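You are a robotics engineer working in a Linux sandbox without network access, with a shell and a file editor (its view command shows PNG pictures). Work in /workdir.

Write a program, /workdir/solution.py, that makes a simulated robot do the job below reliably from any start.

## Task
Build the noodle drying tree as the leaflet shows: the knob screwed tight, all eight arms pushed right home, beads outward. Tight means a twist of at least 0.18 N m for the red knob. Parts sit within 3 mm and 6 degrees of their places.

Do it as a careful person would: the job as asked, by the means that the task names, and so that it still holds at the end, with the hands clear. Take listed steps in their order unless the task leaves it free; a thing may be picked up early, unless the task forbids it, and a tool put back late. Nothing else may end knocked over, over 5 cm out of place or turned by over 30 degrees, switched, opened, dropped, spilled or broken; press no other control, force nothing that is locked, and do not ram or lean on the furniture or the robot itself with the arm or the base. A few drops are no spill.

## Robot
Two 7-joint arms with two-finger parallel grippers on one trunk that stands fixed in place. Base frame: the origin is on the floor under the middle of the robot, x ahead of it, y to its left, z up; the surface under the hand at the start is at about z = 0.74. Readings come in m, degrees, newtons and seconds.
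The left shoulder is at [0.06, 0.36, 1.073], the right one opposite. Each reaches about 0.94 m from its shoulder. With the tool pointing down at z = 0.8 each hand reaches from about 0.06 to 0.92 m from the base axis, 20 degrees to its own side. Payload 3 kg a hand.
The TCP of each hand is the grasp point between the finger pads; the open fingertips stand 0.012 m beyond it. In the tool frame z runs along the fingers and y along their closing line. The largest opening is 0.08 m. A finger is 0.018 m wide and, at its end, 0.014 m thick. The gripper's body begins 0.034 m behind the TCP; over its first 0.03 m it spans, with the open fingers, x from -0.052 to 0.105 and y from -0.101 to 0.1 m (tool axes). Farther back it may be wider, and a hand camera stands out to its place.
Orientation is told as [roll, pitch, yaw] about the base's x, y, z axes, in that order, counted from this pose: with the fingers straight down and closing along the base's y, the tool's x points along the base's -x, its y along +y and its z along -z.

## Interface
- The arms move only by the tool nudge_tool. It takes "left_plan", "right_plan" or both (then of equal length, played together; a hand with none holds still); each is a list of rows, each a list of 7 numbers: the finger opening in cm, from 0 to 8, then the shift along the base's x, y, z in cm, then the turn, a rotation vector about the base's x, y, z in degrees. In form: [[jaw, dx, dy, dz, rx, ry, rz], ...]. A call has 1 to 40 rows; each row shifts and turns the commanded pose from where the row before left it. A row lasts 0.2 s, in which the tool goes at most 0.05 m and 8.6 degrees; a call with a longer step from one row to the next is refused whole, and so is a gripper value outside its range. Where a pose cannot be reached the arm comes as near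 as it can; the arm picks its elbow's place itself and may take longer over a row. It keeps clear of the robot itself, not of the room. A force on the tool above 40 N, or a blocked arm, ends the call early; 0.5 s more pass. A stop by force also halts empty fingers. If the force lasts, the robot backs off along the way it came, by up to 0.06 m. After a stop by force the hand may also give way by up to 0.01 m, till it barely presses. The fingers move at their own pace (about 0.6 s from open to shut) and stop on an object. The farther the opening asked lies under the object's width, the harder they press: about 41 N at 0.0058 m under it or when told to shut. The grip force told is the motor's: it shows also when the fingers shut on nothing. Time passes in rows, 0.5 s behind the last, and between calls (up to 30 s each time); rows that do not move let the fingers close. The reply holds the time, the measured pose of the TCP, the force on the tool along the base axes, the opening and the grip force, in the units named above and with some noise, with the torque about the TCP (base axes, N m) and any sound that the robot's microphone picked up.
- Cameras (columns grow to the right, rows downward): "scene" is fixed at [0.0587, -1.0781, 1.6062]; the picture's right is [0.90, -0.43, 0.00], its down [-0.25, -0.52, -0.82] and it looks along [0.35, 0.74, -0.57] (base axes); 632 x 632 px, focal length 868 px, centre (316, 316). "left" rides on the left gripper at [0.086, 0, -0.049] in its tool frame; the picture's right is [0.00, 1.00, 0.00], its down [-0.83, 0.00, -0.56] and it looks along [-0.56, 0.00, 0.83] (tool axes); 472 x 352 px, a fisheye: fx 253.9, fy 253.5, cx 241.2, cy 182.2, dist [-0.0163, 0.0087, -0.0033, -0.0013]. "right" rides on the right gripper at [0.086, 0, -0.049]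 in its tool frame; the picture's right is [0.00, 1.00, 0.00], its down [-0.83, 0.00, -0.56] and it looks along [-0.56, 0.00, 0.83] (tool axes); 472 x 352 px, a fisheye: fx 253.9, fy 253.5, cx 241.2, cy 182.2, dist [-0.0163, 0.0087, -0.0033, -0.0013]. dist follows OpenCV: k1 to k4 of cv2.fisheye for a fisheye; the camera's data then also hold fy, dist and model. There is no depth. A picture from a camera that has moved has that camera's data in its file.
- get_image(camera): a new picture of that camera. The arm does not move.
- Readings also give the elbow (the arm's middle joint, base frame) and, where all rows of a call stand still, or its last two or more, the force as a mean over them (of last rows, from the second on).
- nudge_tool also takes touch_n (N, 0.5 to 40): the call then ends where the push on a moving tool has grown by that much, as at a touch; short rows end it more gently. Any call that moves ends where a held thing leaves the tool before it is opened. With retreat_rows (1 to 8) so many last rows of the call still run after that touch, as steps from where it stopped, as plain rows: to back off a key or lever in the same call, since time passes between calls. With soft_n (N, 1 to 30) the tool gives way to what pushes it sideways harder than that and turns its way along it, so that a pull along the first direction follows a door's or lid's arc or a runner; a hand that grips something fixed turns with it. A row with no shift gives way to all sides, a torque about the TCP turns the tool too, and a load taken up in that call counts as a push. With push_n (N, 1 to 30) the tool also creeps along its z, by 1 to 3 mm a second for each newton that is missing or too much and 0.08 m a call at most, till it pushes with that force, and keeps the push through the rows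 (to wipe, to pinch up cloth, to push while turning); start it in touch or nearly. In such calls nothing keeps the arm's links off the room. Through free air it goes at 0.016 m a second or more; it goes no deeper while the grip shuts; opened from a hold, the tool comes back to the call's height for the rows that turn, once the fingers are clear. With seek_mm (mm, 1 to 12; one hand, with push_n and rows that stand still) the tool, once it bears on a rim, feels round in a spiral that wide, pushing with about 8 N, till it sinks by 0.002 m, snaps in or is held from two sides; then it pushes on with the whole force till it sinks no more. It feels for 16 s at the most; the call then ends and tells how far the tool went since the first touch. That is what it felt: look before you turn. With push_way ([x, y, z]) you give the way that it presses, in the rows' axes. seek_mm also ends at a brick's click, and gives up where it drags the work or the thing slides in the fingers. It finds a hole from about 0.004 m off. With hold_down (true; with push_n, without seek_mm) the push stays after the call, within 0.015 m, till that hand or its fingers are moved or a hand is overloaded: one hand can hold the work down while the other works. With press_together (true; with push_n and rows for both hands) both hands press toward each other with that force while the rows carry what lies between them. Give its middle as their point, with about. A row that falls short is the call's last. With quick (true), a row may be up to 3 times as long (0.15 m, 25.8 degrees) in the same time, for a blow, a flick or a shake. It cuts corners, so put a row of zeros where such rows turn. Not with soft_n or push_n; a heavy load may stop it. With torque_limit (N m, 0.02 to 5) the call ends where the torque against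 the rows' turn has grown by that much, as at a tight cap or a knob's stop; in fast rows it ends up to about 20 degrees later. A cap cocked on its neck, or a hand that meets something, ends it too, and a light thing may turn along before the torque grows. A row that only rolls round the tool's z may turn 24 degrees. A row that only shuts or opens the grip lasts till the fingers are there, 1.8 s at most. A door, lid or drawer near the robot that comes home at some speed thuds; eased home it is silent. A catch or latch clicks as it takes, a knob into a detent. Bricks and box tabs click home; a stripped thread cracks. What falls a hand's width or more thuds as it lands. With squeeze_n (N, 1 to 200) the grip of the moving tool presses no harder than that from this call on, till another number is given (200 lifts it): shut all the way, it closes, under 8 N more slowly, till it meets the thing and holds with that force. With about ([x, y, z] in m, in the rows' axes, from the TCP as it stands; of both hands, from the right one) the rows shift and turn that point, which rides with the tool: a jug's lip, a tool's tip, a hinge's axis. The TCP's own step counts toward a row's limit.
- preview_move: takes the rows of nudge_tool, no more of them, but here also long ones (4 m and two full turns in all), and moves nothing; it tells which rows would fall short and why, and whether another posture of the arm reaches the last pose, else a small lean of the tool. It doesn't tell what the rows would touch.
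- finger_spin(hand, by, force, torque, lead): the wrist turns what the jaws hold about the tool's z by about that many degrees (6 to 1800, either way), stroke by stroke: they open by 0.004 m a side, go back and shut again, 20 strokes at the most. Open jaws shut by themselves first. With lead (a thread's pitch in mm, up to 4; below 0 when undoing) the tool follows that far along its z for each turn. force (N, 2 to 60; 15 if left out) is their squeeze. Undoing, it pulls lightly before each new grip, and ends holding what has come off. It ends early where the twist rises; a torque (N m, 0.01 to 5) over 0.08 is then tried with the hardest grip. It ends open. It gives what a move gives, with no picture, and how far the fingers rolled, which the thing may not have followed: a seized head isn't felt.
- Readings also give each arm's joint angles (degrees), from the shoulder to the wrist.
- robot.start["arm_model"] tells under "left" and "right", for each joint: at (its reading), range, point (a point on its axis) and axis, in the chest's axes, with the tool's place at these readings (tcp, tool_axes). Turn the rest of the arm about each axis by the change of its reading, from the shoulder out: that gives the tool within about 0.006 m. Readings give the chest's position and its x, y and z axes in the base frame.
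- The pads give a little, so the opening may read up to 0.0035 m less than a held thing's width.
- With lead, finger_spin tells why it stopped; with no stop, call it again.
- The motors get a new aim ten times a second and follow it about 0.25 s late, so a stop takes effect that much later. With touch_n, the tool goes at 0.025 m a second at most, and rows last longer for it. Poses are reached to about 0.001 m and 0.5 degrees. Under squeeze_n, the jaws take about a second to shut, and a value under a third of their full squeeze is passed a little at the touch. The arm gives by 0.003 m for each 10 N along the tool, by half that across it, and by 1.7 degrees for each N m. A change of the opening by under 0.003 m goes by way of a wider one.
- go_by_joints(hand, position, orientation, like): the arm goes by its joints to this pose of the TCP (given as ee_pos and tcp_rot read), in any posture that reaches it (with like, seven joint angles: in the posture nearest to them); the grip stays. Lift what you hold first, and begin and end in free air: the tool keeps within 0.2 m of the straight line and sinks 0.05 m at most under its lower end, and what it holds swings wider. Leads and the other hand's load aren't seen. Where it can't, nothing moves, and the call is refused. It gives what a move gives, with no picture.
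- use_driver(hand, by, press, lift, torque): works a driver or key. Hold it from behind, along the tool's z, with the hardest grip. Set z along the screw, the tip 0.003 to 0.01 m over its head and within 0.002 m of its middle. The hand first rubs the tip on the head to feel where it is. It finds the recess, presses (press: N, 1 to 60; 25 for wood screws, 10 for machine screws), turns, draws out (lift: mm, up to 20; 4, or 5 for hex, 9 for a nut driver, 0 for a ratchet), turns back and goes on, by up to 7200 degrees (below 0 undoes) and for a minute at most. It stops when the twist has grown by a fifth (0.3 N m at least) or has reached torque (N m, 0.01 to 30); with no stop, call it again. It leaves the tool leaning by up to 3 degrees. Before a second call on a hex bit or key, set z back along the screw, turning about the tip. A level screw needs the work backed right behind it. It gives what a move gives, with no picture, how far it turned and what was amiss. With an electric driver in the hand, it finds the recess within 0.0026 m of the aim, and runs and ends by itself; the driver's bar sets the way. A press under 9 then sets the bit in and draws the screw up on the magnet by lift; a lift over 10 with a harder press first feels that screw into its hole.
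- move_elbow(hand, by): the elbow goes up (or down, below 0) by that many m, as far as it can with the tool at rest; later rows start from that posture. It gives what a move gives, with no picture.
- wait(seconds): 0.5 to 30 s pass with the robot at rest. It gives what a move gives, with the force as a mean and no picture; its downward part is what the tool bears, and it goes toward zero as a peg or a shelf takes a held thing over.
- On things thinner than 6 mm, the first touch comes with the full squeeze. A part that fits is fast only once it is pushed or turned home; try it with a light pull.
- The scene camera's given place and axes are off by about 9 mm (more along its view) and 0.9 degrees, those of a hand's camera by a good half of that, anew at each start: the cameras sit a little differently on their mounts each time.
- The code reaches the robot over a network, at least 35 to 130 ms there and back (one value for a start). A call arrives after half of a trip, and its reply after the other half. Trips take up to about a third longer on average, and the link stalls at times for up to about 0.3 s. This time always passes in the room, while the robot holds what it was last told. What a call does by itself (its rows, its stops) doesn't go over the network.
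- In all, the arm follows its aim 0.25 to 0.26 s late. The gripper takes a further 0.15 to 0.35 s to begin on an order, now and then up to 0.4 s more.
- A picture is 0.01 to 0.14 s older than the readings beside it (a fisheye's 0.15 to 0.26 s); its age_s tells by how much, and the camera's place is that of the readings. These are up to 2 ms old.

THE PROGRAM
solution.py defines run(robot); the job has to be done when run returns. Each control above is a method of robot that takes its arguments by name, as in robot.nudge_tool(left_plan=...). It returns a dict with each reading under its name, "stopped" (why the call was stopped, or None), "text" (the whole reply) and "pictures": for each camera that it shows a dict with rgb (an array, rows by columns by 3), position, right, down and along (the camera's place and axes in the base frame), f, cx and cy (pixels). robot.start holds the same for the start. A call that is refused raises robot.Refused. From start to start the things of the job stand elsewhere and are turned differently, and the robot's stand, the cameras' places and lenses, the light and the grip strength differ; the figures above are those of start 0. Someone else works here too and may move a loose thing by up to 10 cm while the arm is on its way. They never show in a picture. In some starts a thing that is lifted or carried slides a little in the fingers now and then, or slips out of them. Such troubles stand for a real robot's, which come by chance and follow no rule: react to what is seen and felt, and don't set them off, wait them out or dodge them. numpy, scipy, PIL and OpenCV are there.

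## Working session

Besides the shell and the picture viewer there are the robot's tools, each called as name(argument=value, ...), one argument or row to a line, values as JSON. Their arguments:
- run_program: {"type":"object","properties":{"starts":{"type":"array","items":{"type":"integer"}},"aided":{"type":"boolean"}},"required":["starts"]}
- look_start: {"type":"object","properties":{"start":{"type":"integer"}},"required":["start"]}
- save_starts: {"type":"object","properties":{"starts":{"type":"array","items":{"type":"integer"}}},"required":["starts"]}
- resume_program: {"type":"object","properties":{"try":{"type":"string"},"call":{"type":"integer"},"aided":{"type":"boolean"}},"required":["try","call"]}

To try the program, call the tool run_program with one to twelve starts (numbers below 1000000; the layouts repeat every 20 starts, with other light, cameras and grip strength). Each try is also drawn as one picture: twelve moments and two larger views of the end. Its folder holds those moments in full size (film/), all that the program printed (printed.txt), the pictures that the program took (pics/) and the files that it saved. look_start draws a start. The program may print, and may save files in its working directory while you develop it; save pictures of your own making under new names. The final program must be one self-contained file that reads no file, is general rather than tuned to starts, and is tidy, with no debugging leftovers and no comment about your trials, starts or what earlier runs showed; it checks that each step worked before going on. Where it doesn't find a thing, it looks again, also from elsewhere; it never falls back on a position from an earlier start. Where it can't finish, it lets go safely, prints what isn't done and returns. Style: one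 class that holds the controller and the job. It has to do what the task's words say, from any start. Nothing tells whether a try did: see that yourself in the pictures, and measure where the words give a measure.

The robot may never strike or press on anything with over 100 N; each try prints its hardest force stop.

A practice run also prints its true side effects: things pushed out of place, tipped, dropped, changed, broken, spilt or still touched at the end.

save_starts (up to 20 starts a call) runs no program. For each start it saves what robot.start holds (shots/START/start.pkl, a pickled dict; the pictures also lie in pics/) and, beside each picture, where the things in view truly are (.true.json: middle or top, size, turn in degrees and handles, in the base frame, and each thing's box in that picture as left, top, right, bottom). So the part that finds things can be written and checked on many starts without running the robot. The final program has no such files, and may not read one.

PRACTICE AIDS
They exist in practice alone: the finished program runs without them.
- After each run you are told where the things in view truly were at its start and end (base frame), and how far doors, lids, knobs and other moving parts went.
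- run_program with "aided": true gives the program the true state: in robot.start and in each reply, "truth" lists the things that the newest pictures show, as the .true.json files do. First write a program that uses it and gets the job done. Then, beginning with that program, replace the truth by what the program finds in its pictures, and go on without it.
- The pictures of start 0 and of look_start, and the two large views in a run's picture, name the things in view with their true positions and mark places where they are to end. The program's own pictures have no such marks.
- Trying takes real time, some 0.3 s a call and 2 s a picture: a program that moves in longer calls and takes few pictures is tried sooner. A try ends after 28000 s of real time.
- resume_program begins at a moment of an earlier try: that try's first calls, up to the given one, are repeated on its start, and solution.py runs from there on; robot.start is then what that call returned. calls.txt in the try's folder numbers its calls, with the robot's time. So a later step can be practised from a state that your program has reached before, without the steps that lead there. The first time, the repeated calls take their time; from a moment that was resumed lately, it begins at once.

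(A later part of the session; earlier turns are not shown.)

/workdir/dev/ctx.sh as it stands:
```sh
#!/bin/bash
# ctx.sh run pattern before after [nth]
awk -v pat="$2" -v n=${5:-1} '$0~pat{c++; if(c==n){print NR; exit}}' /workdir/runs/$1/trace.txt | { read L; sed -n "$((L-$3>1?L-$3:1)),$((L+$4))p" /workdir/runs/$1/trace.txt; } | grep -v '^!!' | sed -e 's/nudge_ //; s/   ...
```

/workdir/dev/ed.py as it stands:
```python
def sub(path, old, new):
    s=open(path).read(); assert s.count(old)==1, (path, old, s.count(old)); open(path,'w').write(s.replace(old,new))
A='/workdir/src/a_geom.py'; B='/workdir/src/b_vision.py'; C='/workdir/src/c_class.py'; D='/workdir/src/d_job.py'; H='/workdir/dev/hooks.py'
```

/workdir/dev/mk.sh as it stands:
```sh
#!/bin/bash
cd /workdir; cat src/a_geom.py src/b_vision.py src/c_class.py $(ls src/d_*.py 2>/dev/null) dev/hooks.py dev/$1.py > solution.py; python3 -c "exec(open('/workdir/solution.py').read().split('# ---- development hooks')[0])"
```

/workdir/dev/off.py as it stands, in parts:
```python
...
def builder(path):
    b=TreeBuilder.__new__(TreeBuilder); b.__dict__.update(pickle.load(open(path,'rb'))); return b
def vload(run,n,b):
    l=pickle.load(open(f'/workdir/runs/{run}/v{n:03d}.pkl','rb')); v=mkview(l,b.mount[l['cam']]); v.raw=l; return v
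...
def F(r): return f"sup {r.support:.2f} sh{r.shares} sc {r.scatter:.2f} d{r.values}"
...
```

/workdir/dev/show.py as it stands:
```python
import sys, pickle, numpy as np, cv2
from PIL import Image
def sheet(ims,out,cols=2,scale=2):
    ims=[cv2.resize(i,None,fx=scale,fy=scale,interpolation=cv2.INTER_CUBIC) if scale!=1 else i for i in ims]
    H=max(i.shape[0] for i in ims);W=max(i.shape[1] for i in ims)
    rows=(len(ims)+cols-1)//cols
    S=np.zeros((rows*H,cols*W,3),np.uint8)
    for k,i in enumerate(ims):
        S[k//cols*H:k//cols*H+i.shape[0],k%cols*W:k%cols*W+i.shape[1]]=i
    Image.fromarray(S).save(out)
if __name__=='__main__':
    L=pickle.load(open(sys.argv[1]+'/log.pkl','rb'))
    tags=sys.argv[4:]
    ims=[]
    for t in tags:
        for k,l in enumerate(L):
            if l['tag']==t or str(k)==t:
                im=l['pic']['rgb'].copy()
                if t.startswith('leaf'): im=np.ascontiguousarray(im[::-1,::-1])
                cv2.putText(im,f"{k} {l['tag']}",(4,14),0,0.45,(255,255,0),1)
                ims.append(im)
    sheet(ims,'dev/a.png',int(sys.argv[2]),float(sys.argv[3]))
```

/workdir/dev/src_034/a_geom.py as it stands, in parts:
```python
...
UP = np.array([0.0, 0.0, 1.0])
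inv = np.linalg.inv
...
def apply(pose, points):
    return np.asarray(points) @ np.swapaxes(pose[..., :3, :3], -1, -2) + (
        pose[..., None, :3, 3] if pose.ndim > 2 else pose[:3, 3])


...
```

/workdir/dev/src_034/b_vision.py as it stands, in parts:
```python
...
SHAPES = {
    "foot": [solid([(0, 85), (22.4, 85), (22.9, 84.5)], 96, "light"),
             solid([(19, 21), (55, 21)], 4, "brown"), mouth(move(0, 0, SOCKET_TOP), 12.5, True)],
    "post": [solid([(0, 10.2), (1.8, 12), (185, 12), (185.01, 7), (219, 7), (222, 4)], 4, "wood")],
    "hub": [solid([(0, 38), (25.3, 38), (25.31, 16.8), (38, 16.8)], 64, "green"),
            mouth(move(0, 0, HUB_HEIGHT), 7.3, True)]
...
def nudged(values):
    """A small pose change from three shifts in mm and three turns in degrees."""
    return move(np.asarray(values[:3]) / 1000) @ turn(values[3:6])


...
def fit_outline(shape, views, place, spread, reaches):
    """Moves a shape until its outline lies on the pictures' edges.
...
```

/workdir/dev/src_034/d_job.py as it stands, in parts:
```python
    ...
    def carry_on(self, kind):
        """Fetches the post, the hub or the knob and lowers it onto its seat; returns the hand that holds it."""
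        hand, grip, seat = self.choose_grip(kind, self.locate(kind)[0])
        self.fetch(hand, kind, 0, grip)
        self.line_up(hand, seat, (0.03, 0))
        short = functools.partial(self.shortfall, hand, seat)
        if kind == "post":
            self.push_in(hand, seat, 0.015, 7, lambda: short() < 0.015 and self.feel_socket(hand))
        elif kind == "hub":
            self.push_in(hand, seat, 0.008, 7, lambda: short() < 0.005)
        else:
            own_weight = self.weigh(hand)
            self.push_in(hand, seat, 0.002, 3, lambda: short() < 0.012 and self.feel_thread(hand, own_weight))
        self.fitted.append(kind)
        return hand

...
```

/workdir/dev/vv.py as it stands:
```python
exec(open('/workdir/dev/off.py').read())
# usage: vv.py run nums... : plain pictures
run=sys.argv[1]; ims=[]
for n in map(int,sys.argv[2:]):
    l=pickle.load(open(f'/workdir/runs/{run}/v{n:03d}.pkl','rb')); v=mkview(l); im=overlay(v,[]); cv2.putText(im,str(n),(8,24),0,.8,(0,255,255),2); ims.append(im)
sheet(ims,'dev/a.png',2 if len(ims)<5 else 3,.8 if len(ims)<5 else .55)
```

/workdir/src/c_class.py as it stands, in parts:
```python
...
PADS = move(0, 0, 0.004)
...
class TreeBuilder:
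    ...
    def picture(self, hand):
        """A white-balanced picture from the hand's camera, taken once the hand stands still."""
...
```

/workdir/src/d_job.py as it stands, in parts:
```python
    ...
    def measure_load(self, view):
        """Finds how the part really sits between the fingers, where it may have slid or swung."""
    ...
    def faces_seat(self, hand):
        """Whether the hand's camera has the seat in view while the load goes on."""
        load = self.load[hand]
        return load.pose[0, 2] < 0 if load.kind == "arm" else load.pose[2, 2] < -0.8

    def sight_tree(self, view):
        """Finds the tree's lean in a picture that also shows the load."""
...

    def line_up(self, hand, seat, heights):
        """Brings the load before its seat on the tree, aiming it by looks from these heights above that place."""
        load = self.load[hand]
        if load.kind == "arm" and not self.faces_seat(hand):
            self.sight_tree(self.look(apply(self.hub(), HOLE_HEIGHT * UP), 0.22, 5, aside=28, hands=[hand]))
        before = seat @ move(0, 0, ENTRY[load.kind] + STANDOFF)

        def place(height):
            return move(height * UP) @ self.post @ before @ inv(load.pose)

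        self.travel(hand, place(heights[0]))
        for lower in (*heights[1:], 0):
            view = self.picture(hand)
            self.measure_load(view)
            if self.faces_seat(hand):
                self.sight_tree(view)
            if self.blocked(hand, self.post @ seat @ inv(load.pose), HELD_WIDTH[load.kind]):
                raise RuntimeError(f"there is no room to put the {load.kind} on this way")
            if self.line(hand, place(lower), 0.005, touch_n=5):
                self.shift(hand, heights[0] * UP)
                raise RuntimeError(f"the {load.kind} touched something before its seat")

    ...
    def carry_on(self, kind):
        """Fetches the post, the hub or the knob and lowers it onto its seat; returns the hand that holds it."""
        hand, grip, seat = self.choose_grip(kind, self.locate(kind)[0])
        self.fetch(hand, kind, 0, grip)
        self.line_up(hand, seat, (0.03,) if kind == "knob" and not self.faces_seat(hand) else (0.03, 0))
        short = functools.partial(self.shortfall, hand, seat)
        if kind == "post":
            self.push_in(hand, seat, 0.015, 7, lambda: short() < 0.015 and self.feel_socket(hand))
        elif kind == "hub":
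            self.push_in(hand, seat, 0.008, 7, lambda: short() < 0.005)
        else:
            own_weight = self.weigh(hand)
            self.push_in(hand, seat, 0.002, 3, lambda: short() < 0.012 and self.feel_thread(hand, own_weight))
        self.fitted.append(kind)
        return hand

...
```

```bash
cd /workdir; grep -n "measure_load knob" -B1 runs/036_start{23,29,30,31}/trace.txt | cut -c1-190 | sed 's/runs.036_//; s/trace.txt//' | head -60; python3 dev/vv.py 036_start23 92 91; W=200 dev/ctx.sh 036_start31 "SETBACK.*does not go onto" 50 0 | head -22
```

```text
start23/-512-  #488 picture 92 right red knob in tool [-2.69  0.13  3.59] tilt 1 TRUE hub [576.  80.] -28.0 
start23/:513:measure_load knob n46 first sup 0.00 sh[0.] sc inf change [ 0. -0.  0.][ 0.  0. -0.]
--
start23/-600-  #545 picture 102 right red knob in tool [-0.99 -0.36  3.89] tilt 0 TRUE hub [576.  80.] -28.0 
start23/:601:measure_load knob n46 first sup 0.00 sh[0.] sc inf change [ 0. -0.  0.][ 0.  0. -0.]
--
start23/-689-  #605 picture 112 right red knob in tool [-2.7   0.36  4.39] tilt 0 TRUE hub [576.  80.] -28.0 
start23/:690:measure_load knob n46 first sup 0.00 sh[0.] sc inf change [0. 0. 0.][ 0.  0. -0.]
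--
start23/-778-  #663 picture 122 right red knob in tool [ 1.39  0.14 10.26] tilt 0 TRUE hub [576.  80.] -28.0 
start23/:779:measure_load knob n46 first sup 0.00 sh[0.] sc inf change [ 0.  0. -0.][-0.  0.  0.]
--
start23/-868-  #725 picture 132 right red knob in tool [-0.6  -0.04  1.79] tilt 0 TRUE hub [576.  80.] -28.0 
start23/:869:measure_load knob n46 first sup 0.00 sh[0.] sc inf change [ 0. -0.  0.][ 0.  0. -0.]
--
start23/-954-  #783 picture 142 right red knob in tool [ 2.27 -0.14 10.98] tilt 1 TRUE hub [576.  80.] -28.0 
start23/:955:measure_load knob n46 first sup 0.00 sh[0.] sc inf change [0. 0. 0.][-0.  0.  0.]
--
start29/-437-  #402 picture 76 right red knob in tool [ 1.48 -0.15  6.1 ] tilt 1 TRUE hub [580.  23.] 119.0 
start29/:438:measure_load knob n1 first sup 0.86 sh[0.86] sc 0.24 change [-0.    0.    0.44][-0. -0.  0.]
--
start30/-468-  #432 picture 76 right red knob in tool [1.22 0.34 5.23] tilt 1 TRUE hub [755. -96.] 7.0 
start30/:469:measure_load knob n1 first sup 0.81 sh[0.81] sc 0.49 change [0.   0.01 0.05][-0.  0.  0.]
--
start31/-580-  #503 picture 92 right red knob in tool [ 2.61 -0.24  3.67] tilt 18 TRUE hub [583. -14.] -129.0 
start31/:581:measure_load knob n1 first sup 0.54 sh[0.54] sc 0.96 change [ 0.   -0.    1.62][-0. -0. -0.]
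--
start31/-711-  #594 picture 102 right red knob in tool [2.81 0.11 4.35] tilt 0 TRUE hub [583. -14.] -129.0 
start31/:712:measure_load knob n1 first sup 0.96 sh[0.96] sc 0.13 change [ 0.   -0.    0.24][-0. -0. -0.]
 #498 t751 r n4 p[ 742.7 -247. 759.8] F[0.2, -0.7, 0.2] w0.0308 
 #499 t753 r n7 p[ 743.5 -246.6 800.3] F[1.1, -0.6, -0.7] w0.0308 
 #501 t760 r n32 p[ 585.7 -16.5 1059.5] F[-1.0, 0.5, -0.6] w0.0308 
 #503 picture 92 right red knob in tool [ 2.61 -0.24 3.67] tilt 18 TH [583. -14.] -129.0 
measure_load knob n1 first sup 0.54 sh[0.54] sc 0.96 change [ 0. -0. 1.62][-0. -0. -0.]
 #504 t764 r n8 p[ 587.1 -16.7 1029.2] F[-0.6, 0.1, -0.3] w0.0308 {'tn': 5} 
 #506 t767 r n3 p[ 587. -16.9 1022.3] F[-0.6, 0.5, -0.7] w0.0308 {'tn': 6} 
 #507 t768 r n2 p[ 586.8 -16.8 1021.4] F[0.1, 0.2, 0.1] w0.0308 
shortfall 15.1 
 #508 t770 r n15 p[ 586.9 -16.7 1016.4] F[0.1, 0.0, 0.9] w0.0308 {'tn': 3} row 7: touch 
shortfall 10.1 
 #509 t772 r n4 p[ 586.7 -16.7 1020.7] F[0.1, -0.2, 0.6] w0.0308 
 #511 t776 r n8 p[ 586.7 -16.4 1016.6] F[-0.2, 0.1, 0.9] w0.0308 {'tn': 4} row 8: touch 
shortfall 10.3 
 #512 t777 r n3 p[ 586.5 -16.7 1020.8] F[0.3, 0.4, 0.5] w0.0308 
 #513 t778 r n2 p[ 585.4 -16. 1021. ] F[-0.5, 0.3, -0.9] w0.0308 {'tn': 6} 
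shortfall 14.7 
 #514 t780 r n14 p[ 585.4 -16. 1017. ] F[-0.2, 0.0, 1.0] w0.0308 {'tn': 3} row 6: touch 
shortfall 10.7 
 #515 t782 r n4 p[ 585.3 -16. 1021.4] F[0.1, -0.2, -0.7] w0.0308 
 #517 t786 r n8 p[ 584.7 -16.2 1017.2] F[-0.3, -0.3, 0.8] w0.0308 {'tn': 4} row 8: touch 
shortfall 10.9 
```

View /workdir/dev/a.png

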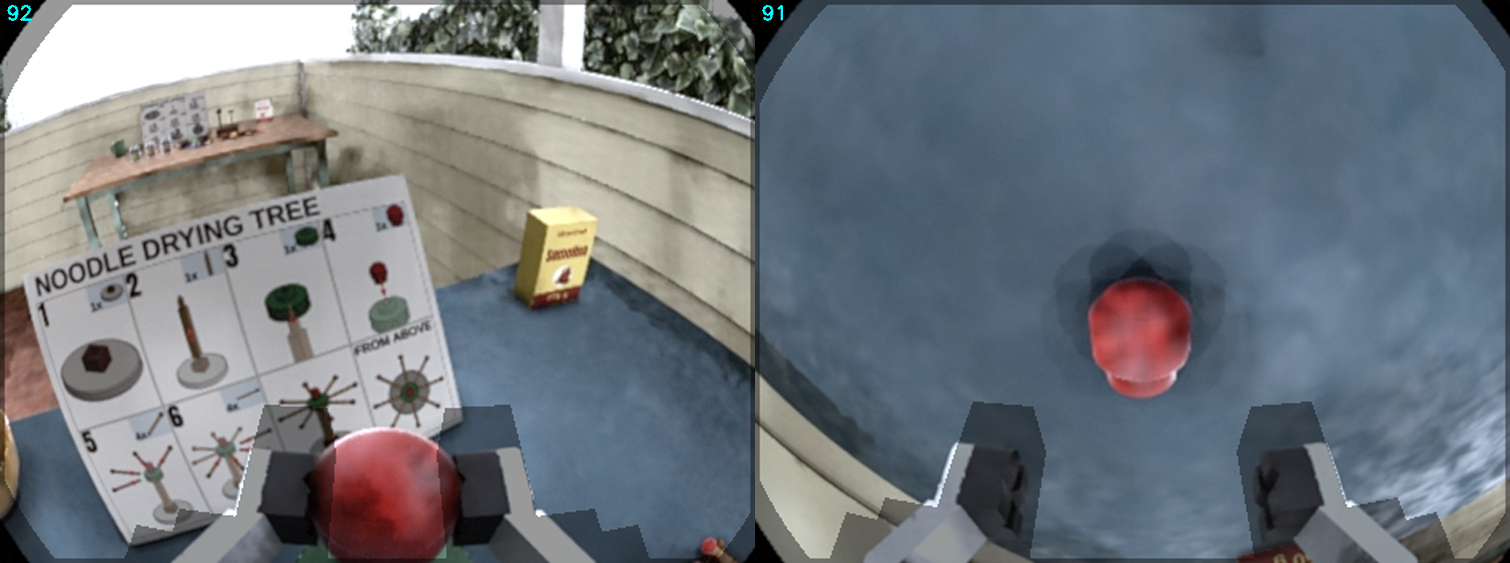

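```bash
cd /workdir; cat > /tmp/t.py <<'EOF'
exec(open('/workdir/dev/off.py').read())
for run,ns in (('036_start23',(92,102,112,122,132,142)),('036_start29',(76,)),('036_start30',(76,)),('036_start31',(92,102)),('034_start29',(76,))):
    b=builder(f'/workdir/runs/{run}/stock.pkl')
    for n in ns:
        v=vload(run,n,b); l=pickle.load(open(f'/workdir/runs/{run}/l{n:03d}.pkl','rb'))
        out=[]
        for play in ((0.1,0.1,3,0.1,0.1,0.1),(2,0.1,3,0.1,8,0.1)):
            fit=fit_outline(SHAPES['knob'],[v],lambda x,_: inv(b.mount[v.hand])@PADS@nudged(x)@inv(PADS)@l['pose'],play,(8,4,2.5,2))
            p=PADS@nudged(fit.values)@inv(PADS)@l['pose']
            out.append(F(fit)+f" c{apply(p,0.017*UP)*1000}")
        t=[t for t in v.raw['truth'] if t['name']=='red knob'][0]
        print(run,n,*out,'TRUE',apply(inv(v.tool),t['centre'])*1000,t['tilt'],sep='\n   ')
EOF
python3 /tmp/t.py
```

```text
036_start23
   92
   sup 0.00 sh[0.] sc inf d[0. 0. 0. 0. 0. 0.] c[-2.72 -0.    2.98]
   sup 0.00 sh[0.] sc inf d[0. 0. 0. 0. 0. 0.] c[-2.72 -0.    2.98]
   TRUE
   [-2.69  0.13  3.59]
   1
036_start23
   102
   sup 0.81 sh[0.81] sc 0.32 d[ 0.    0.01  0.02 -0.    0.   -0.  ] c[-1.39  0.01  4.47]
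   sup 0.81 sh[0.81] sc 0.22 d[ 0.28  0.01 -0.13 -0.    0.13 -0.  ] c[-1.11  0.01  4.33]
   TRUE
   [-0.99 -0.36  3.89]
   0
036_start23
   112
   sup 0.00 sh[0.] sc inf d[-0.01  0.02 -0.29 -0.   -0.   -0.  ] c[-2.56  0.02  4.08]
   sup 0.00 sh[0.] sc inf d[-0.49  0.01 -0.08 -0.   -0.02 -0.  ] c[-3.04  0.01  4.28]
   TRUE
   [-2.7   0.36  4.39]
   0
036_start23
   122
   sup 0.92 sh[0.92] sc 0.49 d[ 0.    0.01  0.61 -0.   -0.    0.  ] c[ 0.32  0.01 11.09]
   sup 0.78 sh[0.78] sc 0.35 d[ 0.48  0.01  0.41 -0.   -0.87  0.  ] c[ 0.71  0.01 10.89]
   TRUE
   [ 1.39  0.14 10.26]
   0
036_start23
   132
   sup 0.00 sh[0.] sc inf d[0. 0. 0. 0. 0. 0.] c[-1.27 -0.    2.67]
   sup 0.00 sh[0.] sc inf d[0. 0. 0. 0. 0. 0.] c[-1.27 -0.    2.67]
   TRUE
   [-0.6  -0.04  1.79]
   0
036_start23
   142
   sup 0.78 sh[0.78] sc 0.71 d[ 0.    0.01  0.38 -0.   -0.    0.  ] c[ 1.    0.01 11.23]
   sup 0.70 sh[0.7] sc 0.51 d[ 0.44  0.01  0.42 -0.   -1.67  0.  ] c[ 1.24  0.01 11.3 ]
   TRUE
   [ 2.27 -0.14 10.98]
   1
036_start29
   76
   sup 0.67 sh[0.67] sc 0.55 d[-0.   -0.01  0.11  0.   -0.   -0.  ] c[ 1.93 -0.01  5.49]
   sup 0.77 sh[0.77] sc 0.40 d[-1.01 -0.    1.14  0.   -0.14 -0.  ] c[ 0.91 -0.    6.52]
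   TRUE
   [ 1.48 -0.15  6.1 ]
   1
036_start30
   76
   sup 0.50 sh[0.5] sc 1.00 d[-0.   0.   0.8 -0.   0.   0. ] c[1.48 0.   5.24]
   sup 0.65 sh[0.65] sc 0.47 d[-1.22  0.01  1.29 -0.   -3.62  0.  ] c[0.23 0.01 5.82]
   TRUE
   [1.22 0.34 5.23]
   1
036_start31
   92
   sup 0.32 sh[0.32] sc 2.24 d[ 0.   -0.    1.25 -0.   -0.   -0.  ] c[ 1.56 -0.    4.77]
   sup 0.50 sh[0.5] sc 0.98 d[ 1.06  0.   -0.33  0.   -4.82  0.  ] c[2.65 0.   3.33]
   TRUE
   [ 2.61 -0.24  3.67]
   18
036_start31
   102
   sup 0.82 sh[0.82] sc 0.20 d[-0.   -0.01 -0.23 -0.    0.   -0.  ] c[ 3.01 -0.01  3.45]
   sup 0.79 sh[0.79] sc 0.20 d[-0.01 -0.01 -0.41 -0.   -0.96 -0.  ] c[ 3.01 -0.01  3.32]
   TRUE
   [2.81 0.11 4.35]
   0
034_start29
   76
   sup 0.66 sh[0.66] sc 0.68 d[-0.    0.01  0.1   0.    0.    0.  ] c[2.22 0.01 3.58]
   sup 0.79 sh[0.79] sc 0.42 d[-0.21  0.01  0.56  0.    1.71  0.  ] c[2.   0.01 3.97]
   TRUE
   [ 2.3  -0.05  3.67]
   4
```

```bash
cd /workdir; cat > /tmp/e.py <<'EOF'
import sys; sys.path.insert(0,'/workdir/dev')
from ed import *
sub(D,"""        self.line_up(hand, seat, (0.03,) if kind == "knob" and not self.faces_seat(hand) else (0.03, 0))
""","""        self.line_up(hand, seat, (0.03, 0))
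""")
sub(D,"""            view = self.picture(hand)
            self.measure_load(view)
            if self.faces_seat(hand):
                self.sight_tree(view)
""","""            self.take_aim(hand)
""")
sub(D,"""    def line_up(self, hand, seat, heights):
""",'''    def take_aim(self, hand):
        """Measures the load and the tree, as far as they show; a knob that is held from the side goes on by feel."""
        in_view = self.faces_seat(hand)
        if in_view or self.load[hand].kind != "knob":
            view = self.picture(hand)
            self.measure_load(view)
            if in_view:
                self.sight_tree(view)

    def line_up(self, hand, seat, heights):
''')
EOF
python3 /tmp/e.py; dev/mk.sh r2
```

```text
(no output)
```

run_program(
  starts=[40,41,42,43,44,46,47,48,49,50],
  aided=true,
)

```text
start 40: the program ran to its end; ended at 1062 s after 548 calls; force stops 0; side effects: none; picture: runs/037_start40/film.png
truly, at the start (base frame, m): marble foot middle [0.531, -0.043, 0.767], turned 174.0 degrees; square post middle [0.568, 0.242, 0.752], turned 84.0 degrees; green hub middle [0.52, -0.394, 0.759], turned 91.0 degrees; drying arm middle [0.359, 0.17, 0.763], turned -111.0 degrees; drying arm middle [0.344, 0.133, 0.763], turned -111.0 degrees; drying arm middle [0.331, 0.097, 0.763], turned -111.0 degrees; drying arm middle [0.317, 0.062, 0.763], turned -111.0 degrees; drying arm middle [0.32, -0.229, 0.763], turned -64.0 degrees; drying arm middle [0.338, -0.265, 0.763], turned -64.0 degrees; drying arm middle [0.354, -0.299, 0.763], turned -64.0 degrees; drying arm middle [0.37, -0.331, 0.763], turned -64.0 degrees; red knob middle [0.644, -0.41, 0.757], turned -47.0 degrees; leaflet middle [0.827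, -0.114, 0.873], turned -91.0 degrees; notched rest middle [0.343, 0.114, 0.751], turned -111.0 degrees; notched rest middle [0.351, -0.278, 0.751], turned -64.0 degrees; mixing basin middle [0.835, 0.38, 0.783], turned -90.0 degrees
truly, at the end (base frame, m): marble foot middle [0.531, -0.043, 0.767], turned 174.0 degrees; square post middle [0.531, -0.043, 0.88], turned -96.0 degrees; green hub middle [0.531, -0.043, 0.969], turned 174.0 degrees; drying arm middle [0.582, -0.109, 0.961], turned -142.0 degrees; drying arm middle [0.613, -0.053, 0.961], turned -97.0 degrees; drying arm middle [0.48, 0.022, 0.961], turned 37.0 degrees; drying arm middle [0.541, 0.039, 0.961], turned -8.0 degrees; drying arm middle [0.448, -0.035, 0.961], turned 86.0 degrees; drying arm middle [0.596, 0.008, 0.961], turned -53.0 degrees; drying arm middle [0.521, -0.126, 0.961], turned 173.0 degrees; drying arm middle [0.465, -0.095, 0.961], turned 128.0 degrees; red knob middle [0.531, -0.043, 1.005], turned -69.0 degrees
The drying tree is built.
#171 the fingers did not close on the hub

start 41: the program ran to its end; ended at 1102 s after 587 calls; force stops 0; side effects: none; picture: runs/037_start41/film.png
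truly, at the start (base frame, m): marble foot middle [0.467, -0.067, 0.767], turned 23.0 degrees; square post middle [0.583, 0.251, 0.752], turned 85.0 degrees; green hub middle [0.641, -0.091, 0.759], turned 17.0 degrees; drying arm middle [0.44, 0.203, 0.763], turned -78.0 degrees; drying arm middle [0.447, 0.164, 0.763], turned -78.0 degrees; drying arm middle [0.455, 0.126, 0.763], turned -78.0 degrees; drying arm middle [0.463, 0.089, 0.763], turned -78.0 degrees; drying arm middle [0.473, -0.256, 0.763], turned -55.0 degrees; drying arm middle [0.496, -0.288, 0.763], turned -55.0 degrees; drying arm middle [0.518, -0.319, 0.763], turned -55.0 degrees; drying arm middle [0.539, -0.348, 0.763], turned -55.0 degrees; red knob middle [0.489, -0.471, 0.757], turned -94.0 degrees; notched rest middle [0.511, -0.299, 0.751], turned -55.0 degrees; leaflet middle [0.843, 0.0, 0.873], turned -95.0 degrees; notched rest middle [0.457, 0.147, 0.751], turned -78.0 degrees; mixing basin middle [0.885, 0.38, 0.783], turned -90.0 degrees
truly, at the end (base frame, m): marble foot middle [0.467, -0.067, 0.767], turned 23.0 degrees; square post middle [0.467, -0.067, 0.88], turned -157.0 degrees; green hub middle [0.467, -0.067, 0.969], turned 23.0 degrees; drying arm middle [0.39, -0.037, 0.961], turned 68.0 degrees; drying arm middle [0.391, -0.101, 0.961], turned 113.0 degrees; drying arm middle [0.434, -0.144, 0.961], turned 156.0 degrees; drying arm middle [0.499, 0.009, 0.961], turned -23.0 degrees; drying arm middle [0.543, -0.101, 0.961], turned -114.0 degrees; drying arm middle [0.545, -0.037, 0.961], turned -70.0 degrees; drying arm middle [0.5, -0.144, 0.961], turned -156.0 degrees; drying arm middle [0.434, 0.009, 0.961], turned 24.0 degrees; red knob middle [0.467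, -0.067, 1.005], turned -88.0 degrees
The drying tree is built.
#362 the tree is not where it was

start 42: the program ran to its end; ended at 991 s after 512 calls; force stops 0; side effects: none; picture: runs/037_start42/film.png
truly, at the start (base frame, m): marble foot middle [0.514, 0.073, 0.767], turned -4.0 degrees; square post middle [0.627, 0.388, 0.752], turned 84.0 degrees; green hub middle [0.632, -0.207, 0.759], turned 48.0 degrees; drying arm middle [0.484, 0.392, 0.763], turned -117.0 degrees; drying arm middle [0.466, 0.356, 0.763], turned -117.0 degrees; drying arm middle [0.448, 0.322, 0.763], turned -117.0 degrees; drying arm middle [0.431, 0.289, 0.763], turned -117.0 degrees; drying arm middle [0.425, -0.216, 0.763], turned -108.0 degrees; drying arm middle [0.413, -0.254, 0.763], turned -108.0 degrees; drying arm middle [0.401, -0.29, 0.763], turned -108.0 degrees; drying arm middle [0.39, -0.325, 0.763], turned -108.0 degrees; red knob middle [0.535, -0.339, 0.757], turned -117.0 degrees; notched rest middle [0.463, 0.337, 0.751], turned -117.0 degrees; notched rest middle [0.413, -0.273, 0.751], turned -108.0 degrees; leaflet middle [0.849, 0.185, 0.873], turned -109.0 degrees
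truly, at the end (base frame, m): marble foot middle [0.514, 0.073, 0.767], turned -3.0 degrees; square post middle [0.514, 0.073, 0.88], turned -93.0 degrees; green hub middle [0.514, 0.073, 0.969], turned 87.0 degrees; drying arm middle [0.597, 0.066, 0.961], turned -96.0 degrees; drying arm middle [0.511, -0.011, 0.961], turned 178.0 degrees; drying arm middle [0.452, 0.017, 0.961], turned 131.0 degrees; drying arm middle [0.521, 0.156, 0.961], turned -6.0 degrees; drying arm middle [0.577, 0.127, 0.961], turned -49.0 degrees; drying arm middle [0.57, 0.011, 0.961], turned -138.0 degrees; drying arm middle [0.431, 0.078, 0.961], turned 86.0 degrees; drying arm middle [0.459, 0.135, 0.961], turned 42.0 degrees; red knob middle [0.514, 0.073, 1.005], turned -138.0 degrees; notched rest middle [0.461, 0.334, 0.751], turned -117.0 degrees
The drying tree is built.

start 43: the program ran to its end; ended at 988 s after 492 calls; force stops 0; side effects: none; picture: runs/037_start43/film.png
truly, at the start (base frame, m): marble foot middle [0.577, 0.08, 0.767], turned -28.0 degrees; square post middle [0.568, 0.317, 0.752], turned 58.0 degrees; green hub middle [0.35, 0.123, 0.759], turned -80.0 degrees; drying arm middle [0.348, 0.35, 0.763], turned -103.0 degrees; drying arm middle [0.339, 0.311, 0.763], turned -103.0 degrees; drying arm middle [0.33, 0.274, 0.763], turned -103.0 degrees; drying arm middle [0.321, 0.237, 0.763], turned -103.0 degrees; drying arm middle [0.37, -0.13, 0.763], turned -84.0 degrees; drying arm middle [0.374, -0.17, 0.763], turned -84.0 degrees; drying arm middle [0.378, -0.208, 0.763], turned -84.0 degrees; drying arm middle [0.382, -0.244, 0.763], turned -84.0 degrees; red knob middle [0.506, -0.275, 0.757], turned 76.0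 degrees; notched rest middle [0.382, -0.187, 0.751], turned -84.0 degrees; notched rest middle [0.341, 0.292, 0.751], turned -103.0 degrees; leaflet middle [0.862, 0.084, 0.873], turned -90.0 degrees
truly, at the end (base frame, m): marble foot middle [0.577, 0.08, 0.767], turned -28.0 degrees; square post middle [0.576, 0.08, 0.88], turned -118.0 degrees; green hub middle [0.576, 0.08, 0.969], turned -119.0 degrees; drying arm middle [0.555, 0.16, 0.961], turned 15.0 degrees; drying arm middle [0.6, 0.0, 0.961], turned -164.0 degrees; drying arm middle [0.65, 0.042, 0.961], turned -117.0 degrees; drying arm middle [0.503, 0.12, 0.961], turned 61.0 degrees; drying arm middle [0.618, 0.152, 0.961], turned -30.0 degrees; drying arm middle [0.656, 0.103, 0.961], turned -74.0 degrees; drying arm middle [0.537, 0.006, 0.961], turned 152.0 degrees; drying arm middle [0.497, 0.054, 0.961], turned 109.0 degrees; red knob middle [0.576, 0.08, 1.005], turned 26.0 degrees; notched rest middle [0.34, 0.289, 0.751], turned -103.0 degrees
The drying tree is built.

start 44: the program ran to its end; ended at 357 s after 233 calls; force stops 0; side effects: noodle knob is still touched; picture: runs/037_start44/film.png
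truly, at the start (base frame, m): marble foot middle [0.325, -0.162, 0.767], turned -165.0 degrees; square post middle [0.658, 0.083, 0.752], turned 59.0 degrees; green hub middle [0.542, -0.271, 0.759], turned 109.0 degrees; drying arm middle [0.339, 0.225, 0.763], turned -79.0 degrees; drying arm middle [0.347, 0.186, 0.763], turned -79.0 degrees; drying arm middle [0.354, 0.148, 0.763], turned -79.0 degrees; drying arm middle [0.362, 0.111, 0.763], turned -79.0 degrees; drying arm middle [0.338, -0.342, 0.763], turned -108.0 degrees; drying arm middle [0.326, -0.38, 0.763], turned -108.0 degrees; drying arm middle [0.315, -0.416, 0.763], turned -108.0 degrees; drying arm middle [0.304, -0.451, 0.763], turned -108.0 degrees; red knob middle [0.295, -0.53, 0.757], turned -179.0 degrees; notched rest middle [0.356, 0.169, 0.751], turned -79.0 degrees; leaflet middle [0.772, -0.281, 0.873], turned -99.0 degrees; notched rest middle [0.326, -0.399, 0.751], turned -108.0 degrees
truly, at the end (base frame, m): marble foot middle [0.325, -0.162, 0.767], turned -165.0 degrees; square post middle [0.325, -0.162, 0.88], turned -165.0 degrees; green hub middle [0.325, -0.162, 0.969], turned 105.0 degrees; drying arm middle [0.339, 0.225, 0.763], turned -79.0 degrees; drying arm middle [0.347, 0.186, 0.763], turned -79.0 degrees; drying arm middle [0.354, 0.148, 0.763], turned -79.0 degrees; drying arm middle [0.362, 0.111, 0.763], turned -79.0 degrees; drying arm middle [0.338, -0.342, 0.763], turned -108.0 degrees; drying arm middle [0.326, -0.38, 0.763], turned -108.0 degrees; drying arm middle [0.315, -0.416, 0.763], turned -108.0 degrees; drying arm middle [0.304, -0.451, 0.763], turned -108.0 degrees; red knob middle [0.315, -0.522, 1.136], turned -179.0 degrees; notched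 rest middle [0.326, -0.399, 0.751], turned -108.0 degrees
GAVE UP ['the knob is not on', 'the knob is not tight', '8 of the arms are not in', 'the tree is not checked']
#227 it found no way there; nothing moved | #228 it found no way there; nothing moved | #229 it found no way there; nothing moved | #230 it found no way there; nothing moved | #231 it found no way there; nothing moved | #232 it found no way there; nothing moved | #233 it found no way there; nothing moved

start 46: the program ran to its end; ended at 1301 s after 667 calls; force stops 0; side effects: none; picture: runs/037_start46/film.png
truly, at the start (base frame, m): marble foot middle [0.74, 0.014, 0.767], turned 51.0 degrees; square post middle [0.81, 0.292, 0.752], turned 58.0 degrees; green hub middle [0.524, -0.003, 0.759], turned 135.0 degrees; drying arm middle [0.637, 0.357, 0.763], turned -108.0 degrees; drying arm middle [0.624, 0.319, 0.763], turned -108.0 degrees; drying arm middle [0.613, 0.283, 0.763], turned -108.0 degrees; drying arm middle [0.601, 0.247, 0.763], turned -108.0 degrees; drying arm middle [0.512, -0.214, 0.763], turned -82.0 degrees; drying arm middle [0.517, -0.254, 0.763], turned -82.0 degrees; drying arm middle [0.523, -0.291, 0.763], turned -82.0 degrees; drying arm middle [0.528, -0.327, 0.763], turned -82.0 degrees; red knob middle [0.6, -0.404, 0.757], turned 51.0 degrees; notched rest middle [0.625, 0.3, 0.751], turned -108.0 degrees; notched rest middle [0.526, -0.271, 0.751], turned -82.0 degrees; leaflet middle [0.998, -0.096, 0.873], turned -88.0 degrees
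truly, at the end (base frame, m): marble foot middle [0.74, 0.014, 0.767], turned 51.0 degrees; square post middle [0.74, 0.014, 0.88], turned 51.0 degrees; green hub middle [0.74, 0.015, 0.969], turned 141.0 degrees; drying arm middle [0.688, -0.05, 0.961], turned 141.0 degrees; drying arm middle [0.657, 0.006, 0.961], turned 96.0 degrees; drying arm middle [0.793, 0.079, 0.961], turned -39.0 degrees; drying arm middle [0.732, 0.097, 0.961], turned 5.0 degrees; drying arm middle [0.804, -0.039, 0.961], turned -133.0 degrees; drying arm middle [0.823, 0.022, 0.961], turned -85.0 degrees; drying arm middle [0.748, -0.068, 0.961], turned -175.0 degrees; drying arm middle [0.676, 0.067, 0.961], turned 51.0 degrees; red knob middle [0.74, 0.014, 1.005], turned -5.0 degrees
The drying tree is built.
#188 the hub slipped out of the fingers

start 47: the program ran to its end; ended at 1071 s after 550 calls; force stops 0; side effects: none; picture: runs/037_start47/film.png
truly, at the start (base frame, m): marble foot middle [0.497, -0.107, 0.767], turned 158.0 degrees; square post middle [0.703, 0.23, 0.752], turned 113.0 degrees; green hub middle [0.683, -0.116, 0.759], turned 47.0 degrees; drying arm middle [0.477, 0.165, 0.763], turned -57.0 degrees; drying arm middle [0.498, 0.132, 0.763], turned -57.0 degrees; drying arm middle [0.519, 0.1, 0.763], turned -57.0 degrees; drying arm middle [0.539, 0.068, 0.763], turned -57.0 degrees; drying arm middle [0.628, -0.302, 0.763], turned -102.0 degrees; drying arm middle [0.619, -0.341, 0.763], turned -102.0 degrees; drying arm middle [0.611, -0.378, 0.763], turned -102.0 degrees; drying arm middle [0.603, -0.413, 0.763], turned -102.0 degrees; red knob middle [0.554, -0.486, 0.757], turned -57.0 degrees; notched rest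 middle [0.621, -0.36, 0.751], turned -102.0 degrees; notched rest middle [0.513, 0.12, 0.751], turned -57.0 degrees; leaflet middle [0.938, -0.042, 0.873], turned -76.0 degrees
truly, at the end (base frame, m): marble foot middle [0.497, -0.107, 0.767], turned 158.0 degrees; square post middle [0.497, -0.108, 0.88], turned -112.0 degrees; green hub middle [0.497, -0.107, 0.969], turned 67.0 degrees; drying arm middle [0.466, -0.03, 0.961], turned 21.0 degrees; drying arm middle [0.421, -0.074, 0.961], turned 65.0 degrees; drying arm middle [0.42, -0.138, 0.961], turned 110.0 degrees; drying arm middle [0.464, -0.184, 0.961], turned 155.0 degrees; drying arm middle [0.528, -0.185, 0.961], turned -158.0 degrees; drying arm middle [0.574, -0.14, 0.961], turned -112.0 degrees; drying arm middle [0.529, -0.031, 0.961], turned -23.0 degrees; drying arm middle [0.574, -0.076, 0.961], turned -67.0 degrees; red knob middle [0.497, -0.108, 1.005], turned -96.0 degrees
The drying tree is built.

start 48: the program ran to its end; ended at 969 s after 499 calls; force stops 0; side effects: none; picture: runs/037_start48/film.png
truly, at the start (base frame, m): marble foot middle [0.415, -0.014, 0.767], turned 40.0 degrees; square post middle [0.491, 0.309, 0.752], turned 89.0 degrees; green hub middle [0.676, -0.325, 0.759], turned 40.0 degrees; drying arm middle [0.378, 0.291, 0.763], turned -114.0 degrees; drying arm middle [0.362, 0.254, 0.763], turned -114.0 degrees; drying arm middle [0.346, 0.22, 0.763], turned -114.0 degrees; drying arm middle [0.331, 0.185, 0.763], turned -114.0 degrees; drying arm middle [0.414, -0.199, 0.763], turned -56.0 degrees; drying arm middle [0.436, -0.232, 0.763], turned -56.0 degrees; drying arm middle [0.457, -0.264, 0.763], turned -56.0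 degrees; drying arm middle [0.478, -0.294, 0.763], turned -56.0 degrees; red knob middle [0.337, -0.446, 0.757], turned -139.0 degrees; leaflet middle [0.721, 0.103, 0.873], turned -92.0 degrees; notched rest middle [0.451, -0.244, 0.751], turned -56.0 degrees; notched rest middle [0.36, 0.235, 0.751], turned -114.0 degrees; mixing basin middle [0.835, 0.48, 0.783], turned -90.0 degrees
truly, at the end (base frame, m): marble foot middle [0.415, -0.014, 0.767], turned 40.0 degrees; square post middle [0.415, -0.014, 0.88], turned -140.0 degrees; green hub middle [0.415, -0.014, 0.969], turned 40.0 degrees; drying arm middle [0.407, -0.097, 0.961], turned 174.0 degrees; drying arm middle [0.48, 0.039, 0.961], turned -51.0 degrees; drying arm middle [0.498, -0.022, 0.961], turned -96.0 degrees; drying arm middle [0.424, 0.069, 0.961], turned -7.0 degrees; drying arm middle [0.333, -0.005, 0.961], turned 83.0 degrees; drying arm middle [0.363, 0.051, 0.961], turned 38.0 degrees; drying arm middle [0.35, -0.066, 0.961], turned 127.0 degrees; drying arm middle [0.468, -0.078, 0.961], turned -142.0 degrees; red knob middle [0.415, -0.014, 1.005], turned -118.0 degrees
The drying tree is built.

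start 49: the program ran to its end; ended at 1008 s after 504 calls; force stops 0; side effects: none; picture: runs/037_start49/film.png
truly, at the start (base frame, m): marble foot middle [0.58, 0.023, 0.767], turned 120.0 degrees; square post middle [0.648, 0.275, 0.752], turned 77.0 degrees; green hub middle [0.603, -0.257, 0.759], turned 60.0 degrees; drying arm middle [0.418, 0.335, 0.763], turned -82.0 degrees; drying arm middle [0.424, 0.296, 0.763], turned -82.0 degrees; drying arm middle [0.43, 0.258, 0.763], turned -82.0 degrees; drying arm middle [0.435, 0.22, 0.763], turned -82.0 degrees; drying arm middle [0.368, -0.157, 0.763], turned -71.0 degrees; drying arm middle [0.381, -0.194, 0.763], turned -71.0 degrees; drying arm middle [0.394, -0.23, 0.763], turned -71.0 degrees; drying arm middle [0.406, -0.264, 0.763], turned -71.0 degrees; red knob middle [0.579, -0.431, 0.757], turned 50.0 degrees; notched rest middle [0.393, -0.209, 0.751], turned -71.0 degrees; notched rest middle [0.433, 0.278, 0.751], turned -82.0 degrees; leaflet middle [0.821, -0.027, 0.873], turned -93.0 degrees
truly, at the end (base frame, m): marble foot middle [0.58, 0.023, 0.767], turned 120.0 degrees; square post middle [0.58, 0.023, 0.88], turned 30.0 degrees; green hub middle [0.58, 0.023, 0.969], turned 29.0 degrees; drying arm middle [0.558, -0.057, 0.961], turned 165.0 degrees; drying arm middle [0.653, 0.063, 0.961], turned -63.0 degrees; drying arm middle [0.507, -0.017, 0.961], turned 117.0 degrees; drying arm middle [0.603, 0.103, 0.961], turned -17.0 degrees; drying arm middle [0.538, 0.095, 0.961], turned 31.0 degrees; drying arm middle [0.66, 0.0, 0.961], turned -107.0 degrees; drying arm middle [0.5, 0.046, 0.961], turned 74.0 degrees; drying arm middle [0.622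, -0.049, 0.961], turned -148.0 degrees; red knob middle [0.58, 0.023, 1.005], turned 63.0 degrees
The drying tree is built.

start 50: the program ran to its end; ended at 1249 s after 602 calls; force stops 0; side effects: none; picture: runs/037_start50/film.png
truly, at the start (base frame, m): marble foot middle [0.755, -0.096, 0.767], turned -84.0 degrees; square post middle [0.817, 0.129, 0.752], turned 100.0 degrees; green hub middle [0.847, -0.302, 0.759], turned 76.0 degrees; drying arm middle [0.657, 0.311, 0.763], turned -91.0 degrees; drying arm middle [0.656, 0.271, 0.763], turned -91.0 degrees; drying arm middle [0.656, 0.233, 0.763], turned -91.0 degrees; drying arm middle [0.655, 0.195, 0.763], turned -91.0 degrees; drying arm middle [0.683, -0.298, 0.763], turned -81.0 degrees; drying arm middle [0.689, -0.338, 0.763], turned -81.0 degrees; drying arm middle [0.695, -0.375, 0.763], turned -81.0 degrees; drying arm middle [0.701, -0.411, 0.763], turned -81.0 degrees; red knob middle [0.682, -0.497, 0.757], turned -74.0 degrees; notched rest middle [0.662, 0.253, 0.751], turned -91.0 degrees; notched rest middle [0.698, -0.355, 0.751], turned -81.0 degrees
truly, at the end (base frame, m): marble foot middle [0.755, -0.096, 0.767], turned -84.0 degrees; square post middle [0.755, -0.096, 0.88], turned 6.0 degrees; green hub middle [0.755, -0.097, 0.969], turned 96.0 degrees; drying arm middle [0.702, -0.161, 0.961], turned 140.0 degrees; drying arm middle [0.672, -0.105, 0.961], turned 95.0 degrees; drying arm middle [0.806, -0.031, 0.961], turned -36.0 degrees; drying arm middle [0.838, -0.09, 0.961], turned -89.0 degrees; drying arm middle [0.747, -0.014, 0.961], turned 7.0 degrees; drying arm middle [0.764, -0.179, 0.961], turned -174.0 degrees; drying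 arm middle [0.69, -0.045, 0.961], turned 51.0 degrees; drying arm middle [0.819, -0.149, 0.961], turned -133.0 degrees; red knob middle [0.755, -0.096, 1.005], turned -90.0 degrees
The drying tree is built.
```

```bash
cd /workdir; Q=1 W=200 dev/ctx.sh 037_start44 "SETBACK" 14 3; echo; W=200 dev/ctx.sh 037_start40 "SETBACK" 12 1; echo; W=200 dev/ctx.sh 037_start41 "SETBACK" 10 12
```

```text
 #213 t333 go_by_ r n0 p[ 359.9 -500.3 1140.1] F[0.1, -0.8, -0.1] w0.0557 q[-17 -42 -6 146 -4 76 -21] 
unwind right 
 #215 t340 r n30 p[ 296.1 -529.8 822.4] F[-0.2, 0.2, 0.4] w0.0557 q[ 42 -20 -91 165 -39 34 -144] 
 #216 t341 move_e r n0 p[ 296.1 -529.5 822.4] F[0.8, -1.1, 0.4] w0.0557 q[ 35 -9 -77 167 -16 28 -160] {'by': 0.023894793110209367} 
 #219 picture 39 right TH [ 325. -162.] 105.0 
refine knob sup 0.96 sh[0.96] sc 0.14 d[-0.12 -0.1 -0.01 0. 0. -0.03] [ 294.4 -530. 739.8]z[ 0. -0. 1.]x-0.8 
 #220 t345 r n8 p[ 295.9 -530.5 791.1] F[0.2, -0.3, -1.3] w0.0557 q[ 77 -12 -122 165 -26 23 -153] {'tn': 6} 
 #221 t346 r n2 p[ 294.7 -530.9 790.1] F[-0.2, -0.4, 1.0] w0.0557 q[ 78 -12 -123 166 -28 22 -153] 
 #222 t349 r n9 p[ 294.1 -530.4 761.7] F[0.0, 0.2, -0.4] w0.0557 q[ 90 -19 -140 163 -43 19 -141] {'tn': 3} 
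 #223 t351 r n4 p[ 294. -530.4 761.6] F[-0.1, 0.3, 0.1] w0.031 q[ 90 -19 -140 163 -43 19 -141] 
 #224 t352 r n7 p[ 293.9 -531.2 802.2] F[0.3, -0.6, -0.6] w0.031 q[ 68 -8 -111 167 -17 23 -160] 
 #226 t356 r n13 p[ 315.4 -521.9 1140.3] F[-0.5, 0.3, 0.5] w0.031 q[ 97 50 -144 141 24 96 -195] 
SETBACK Refused('it found no way there; nothing moved') ['fit_knob', 'carry_on', 'line_up', 'travel', 'unwind', 'call', '_answer']
STEP call 227 t356
SETBACK Refused('it found no way there; nothing moved') ['put_back', 'travel', 'unwind', 'call', '_answer']

 #161 t231 go_by_ l n0 p[ 359.6 500.1 1140.1] F[-0.6, -0.6, 0.3] w0.0799 
unwind left 
 #163 t234 r n11 p[ 522.6 -394.1 842.3] F[-0.2, 0.0, 0.3] w0.0601 
 #165 picture 34 right 
refine hub sup 0.97 sh[0.98 0.94 nan] sc 0.33 d[ 0.06 0.14 -0.04 0. 0. 0.01] [ 520.3 -393.7 739.5]z[0. 0. 1.]x1.1 
 #166 t237 r n8 p[ 520.9 -394.1 809.5] F[0.2, -0.1, 0.6] w0.0601 {'tn': 6} 
 #167 t238 r n2 p[ 520.7 -394. 808.5] F[0.1, 0.4, -0.7] w0.0601 
 #168 t240 r n9 p[ 521.1 -394. 780.6] F[0.6, -0.2, -0.5] w0.0601 {'tn': 3} 
 #169 t242 r n4 p[ 521.3 -393.8 781.5] F[0.2, 0.4, -0.4] w0.0 
 #170 t244 r n4 p[ 521.3 -393.7 781.5] F[-0.3, 0.0, 1.1] w0.0601 
 #171 t246 r n7 p[ 520.4 -394.8 829.3] F[0.2, 0.6, 0.1] w0.0601 
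SETBACK RuntimeError('the fingers did not close on the hub') ['fit_upright', 'carry_on', 'fetch', 'grasp']
STEP call 171 t246

 #355 t712 r n7 p[ 528. -311.1 806.7] F[-0.4, -1.1, -0.5] w0.0089 
 #357 t716 r n17 p[ 514.5 -193.3 1041.3] F[0.5, 0.0, 0.8] w0.0089 
 #359 picture 60 right arm [10.63 -0.27 6.3 ] tilt 90 TH [467. -68.] 23.0 5:0.3/2 7:-0.1/2 0:0.0/2
measure_load arm n1 first sup 0.79 sh[0.79 nan] sc 0.21 change [-0.12 -0.06 -0.02][ 0.05 -0.03 -0.14]
see_fitted hub True sup 0.66 sh[0.66] sc 0.39 d[ 0. 0. -0. -0.18 0.09 0. ] hub [467.2 -66.4 949.6]z[-0. 0.01 1. ]x20.2 
 #360 t720 r n8 p[ 514. -191.9 1006.9] F[0.1, -0.8, -0.4] w0.0089 {'tn': 5} 
 #362 picture 61 right arm [10.23 -0.13 5.94] tilt 89 TH [467. -68.] 23.0 5:0.3/2 7:-0.1/2 0:0.0/2
measure_load arm n1 first sup 0.79 sh[0.79 nan] sc 0.18 change [0.01 0. 0.07][ 0. -0.01 -0. ]
see_fitted hub False sup 0.37 sh[0.37] sc 1.16 d[-0. -0. 0. 0.04 -0.15 0. ] hub [467.2 -66.4 949.6]z[-0. 0.01 1. ]x20.2 
SETBACK RuntimeError('the tree is not where it was') ['fit_arm', 'line_up', 'take_aim', 'sight_tree']
STEP call 362 t721
 #364 t725 r n17 p[ 527.7 -311.1 816.5] F[0.3, 0.5, -0.3] w0.0089 
 #365 t730 r n21 p[ 527.4 -312. 765.1] F[-0.3, -0.3, -0.2] w0.0089 {'tn': 3} row 20: touch 
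 #366 t731 r n4 p[ 527.4 -312. 765.1] F[0.2, 0.2, 0.0] w0.0222 
 #367 t733 r n7 p[ 527.3 -312. 814.4] F[0.9, -0.5, -1.3] w0.0222 
STEP call 367 t733
 #369 t738 r n18 p[ 446.5 -87.8 1105.4] F[0.3, 0.6, 0.7] w0.0799 
 #371 picture 62 right TH [467. -68.] 23.0 5:0.3/2 7:-0.1/2 0:0.0/2
 #373 t744 r n20 p[ 494.7 -64.3 1105.1] F[0.8, 0.1, -0.3] w0.0799 
 #375 picture 63 right TH [467. -68.] 23.0 5:0.3/2 7:-0.1/2 0:0.0/2
 #377 t753 r n37 p[ 474.6 -102.2 1140.6] F[1.0, -0.4, 0.1] w0.0799 
 #379 picture 64 right TH [467. -68.] 23.0 5:0.3/2 7:-0.1/2 0:0.0/2
```

```bash
cd /workdir; for s in 43 47 49; do grep "^see_arm" runs/037_start$s/trace.txt | tail -8 | cut -c1-80; grep "see_fitted hub" runs/037_start$s/trace.txt | tail -1; done
```

```text
see_arm 0 rel [-0.02  0.27 -0.36] [4.26 1.8 ] (0.2s)
see_arm 1 rel [-0.02 -0.05 -0.24] [4.28 1.8 ] (0.2s)
see_arm 2 rel [-0.08 -0.2  -2.36] [2.1 1.8] (0.3s)
see_arm 3 rel [-0.03 -0.44 -0.52] [0.18 1.8 ] (0.3s)
see_arm 4 rel [-0.06 -0.2  -1.21] [1.21 1.8 ] (0.2s)
see_arm 5 rel [-1.2  -0.81  0.23] [1.75 2.77] (0.2s)
see_arm 6 rel [ 0.   -0.78  0.1 ] [-0.04  1.8 ] (0.2s)
see_arm 7 rel [-0.04 -0.36 -1.21] [2.7 1.8] (0.2s)
see_fitted hub True sup 0.62 sh[0.62] sc 0.72 d[-0.   -0.   -0.02 -0.03  0.08  0.  ] hub [576.2  80.  949.7]z[0. 0. 1.]x63.5 (0.1s)
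see_arm 0 rel [-0.02 -0.1   0.58] [0.21 2.5 ] (0.2s)
see_arm 1 rel [-0.01  0.03 -0.7 ] [0.79 1.8 ] (0.2s)
see_arm 2 rel [ 0.    0.25 -0.25] [1.5  1.81] (0.2s)
see_arm 3 rel [-0.    0.08 -0.67] [1.41 1.81] (0.2s)
see_arm 4 rel [0.01 0.34 0.02] [1.64 1.8 ] (0.2s)
see_arm 5 rel [ 0.01  0.33 -0.29] [1.2  1.81] (0.2s)
see_arm 6 rel [ 0.01 -0.03 -0.37] [0.24 1.81] (0.2s)
see_arm 7 rel [-0.01  0.13 -0.63] [-0.03  1.8 ] (0.2s)
see_fitted hub True sup 0.69 sh[0.69] sc 0.59 d[-0.    0.   -0.01  0.   -0.   -0.  ] hub [ 497.  -107.5  949.8]z[ 0. -0.  1.]x67.4 (0.1s)
see_arm 0 rel [ 0.01 -0.12 -0.01] [3.21 1.81] (0.2s)
see_arm 1 rel [ 0.    0.02 -0.16] [3.05 1.8 ] (0.2s)
see_arm 2 rel [-0.   -0.4  -0.26] [1.08 1.8 ] (0.2s)
see_arm 3 rel [ 0.   -0.01 -0.39] [2.45 1.81] (0.2s)
see_arm 4 rel [-0.32 -0.01  0.55] [3.4  2.58] (0.2s)
see_arm 5 rel [-0.   -0.49 -0.64] [1.49 1.81] (0.2s)
see_arm 6 rel [ 0.01 -0.6   0.01] [0.01 1.81] (0.2s)
see_arm 7 rel [-0.    0.02 -0.23] [2.67 1.8 ] (0.2s)
see_fitted hub True sup 0.75 sh[0.75] sc 0.41 d[ 0.01 -0.   -0.02  0.07 -0.05 -0.  ] hub [580.   22.9 949.8]z[0. 0. 1.]x31.1 (0.1s)
```

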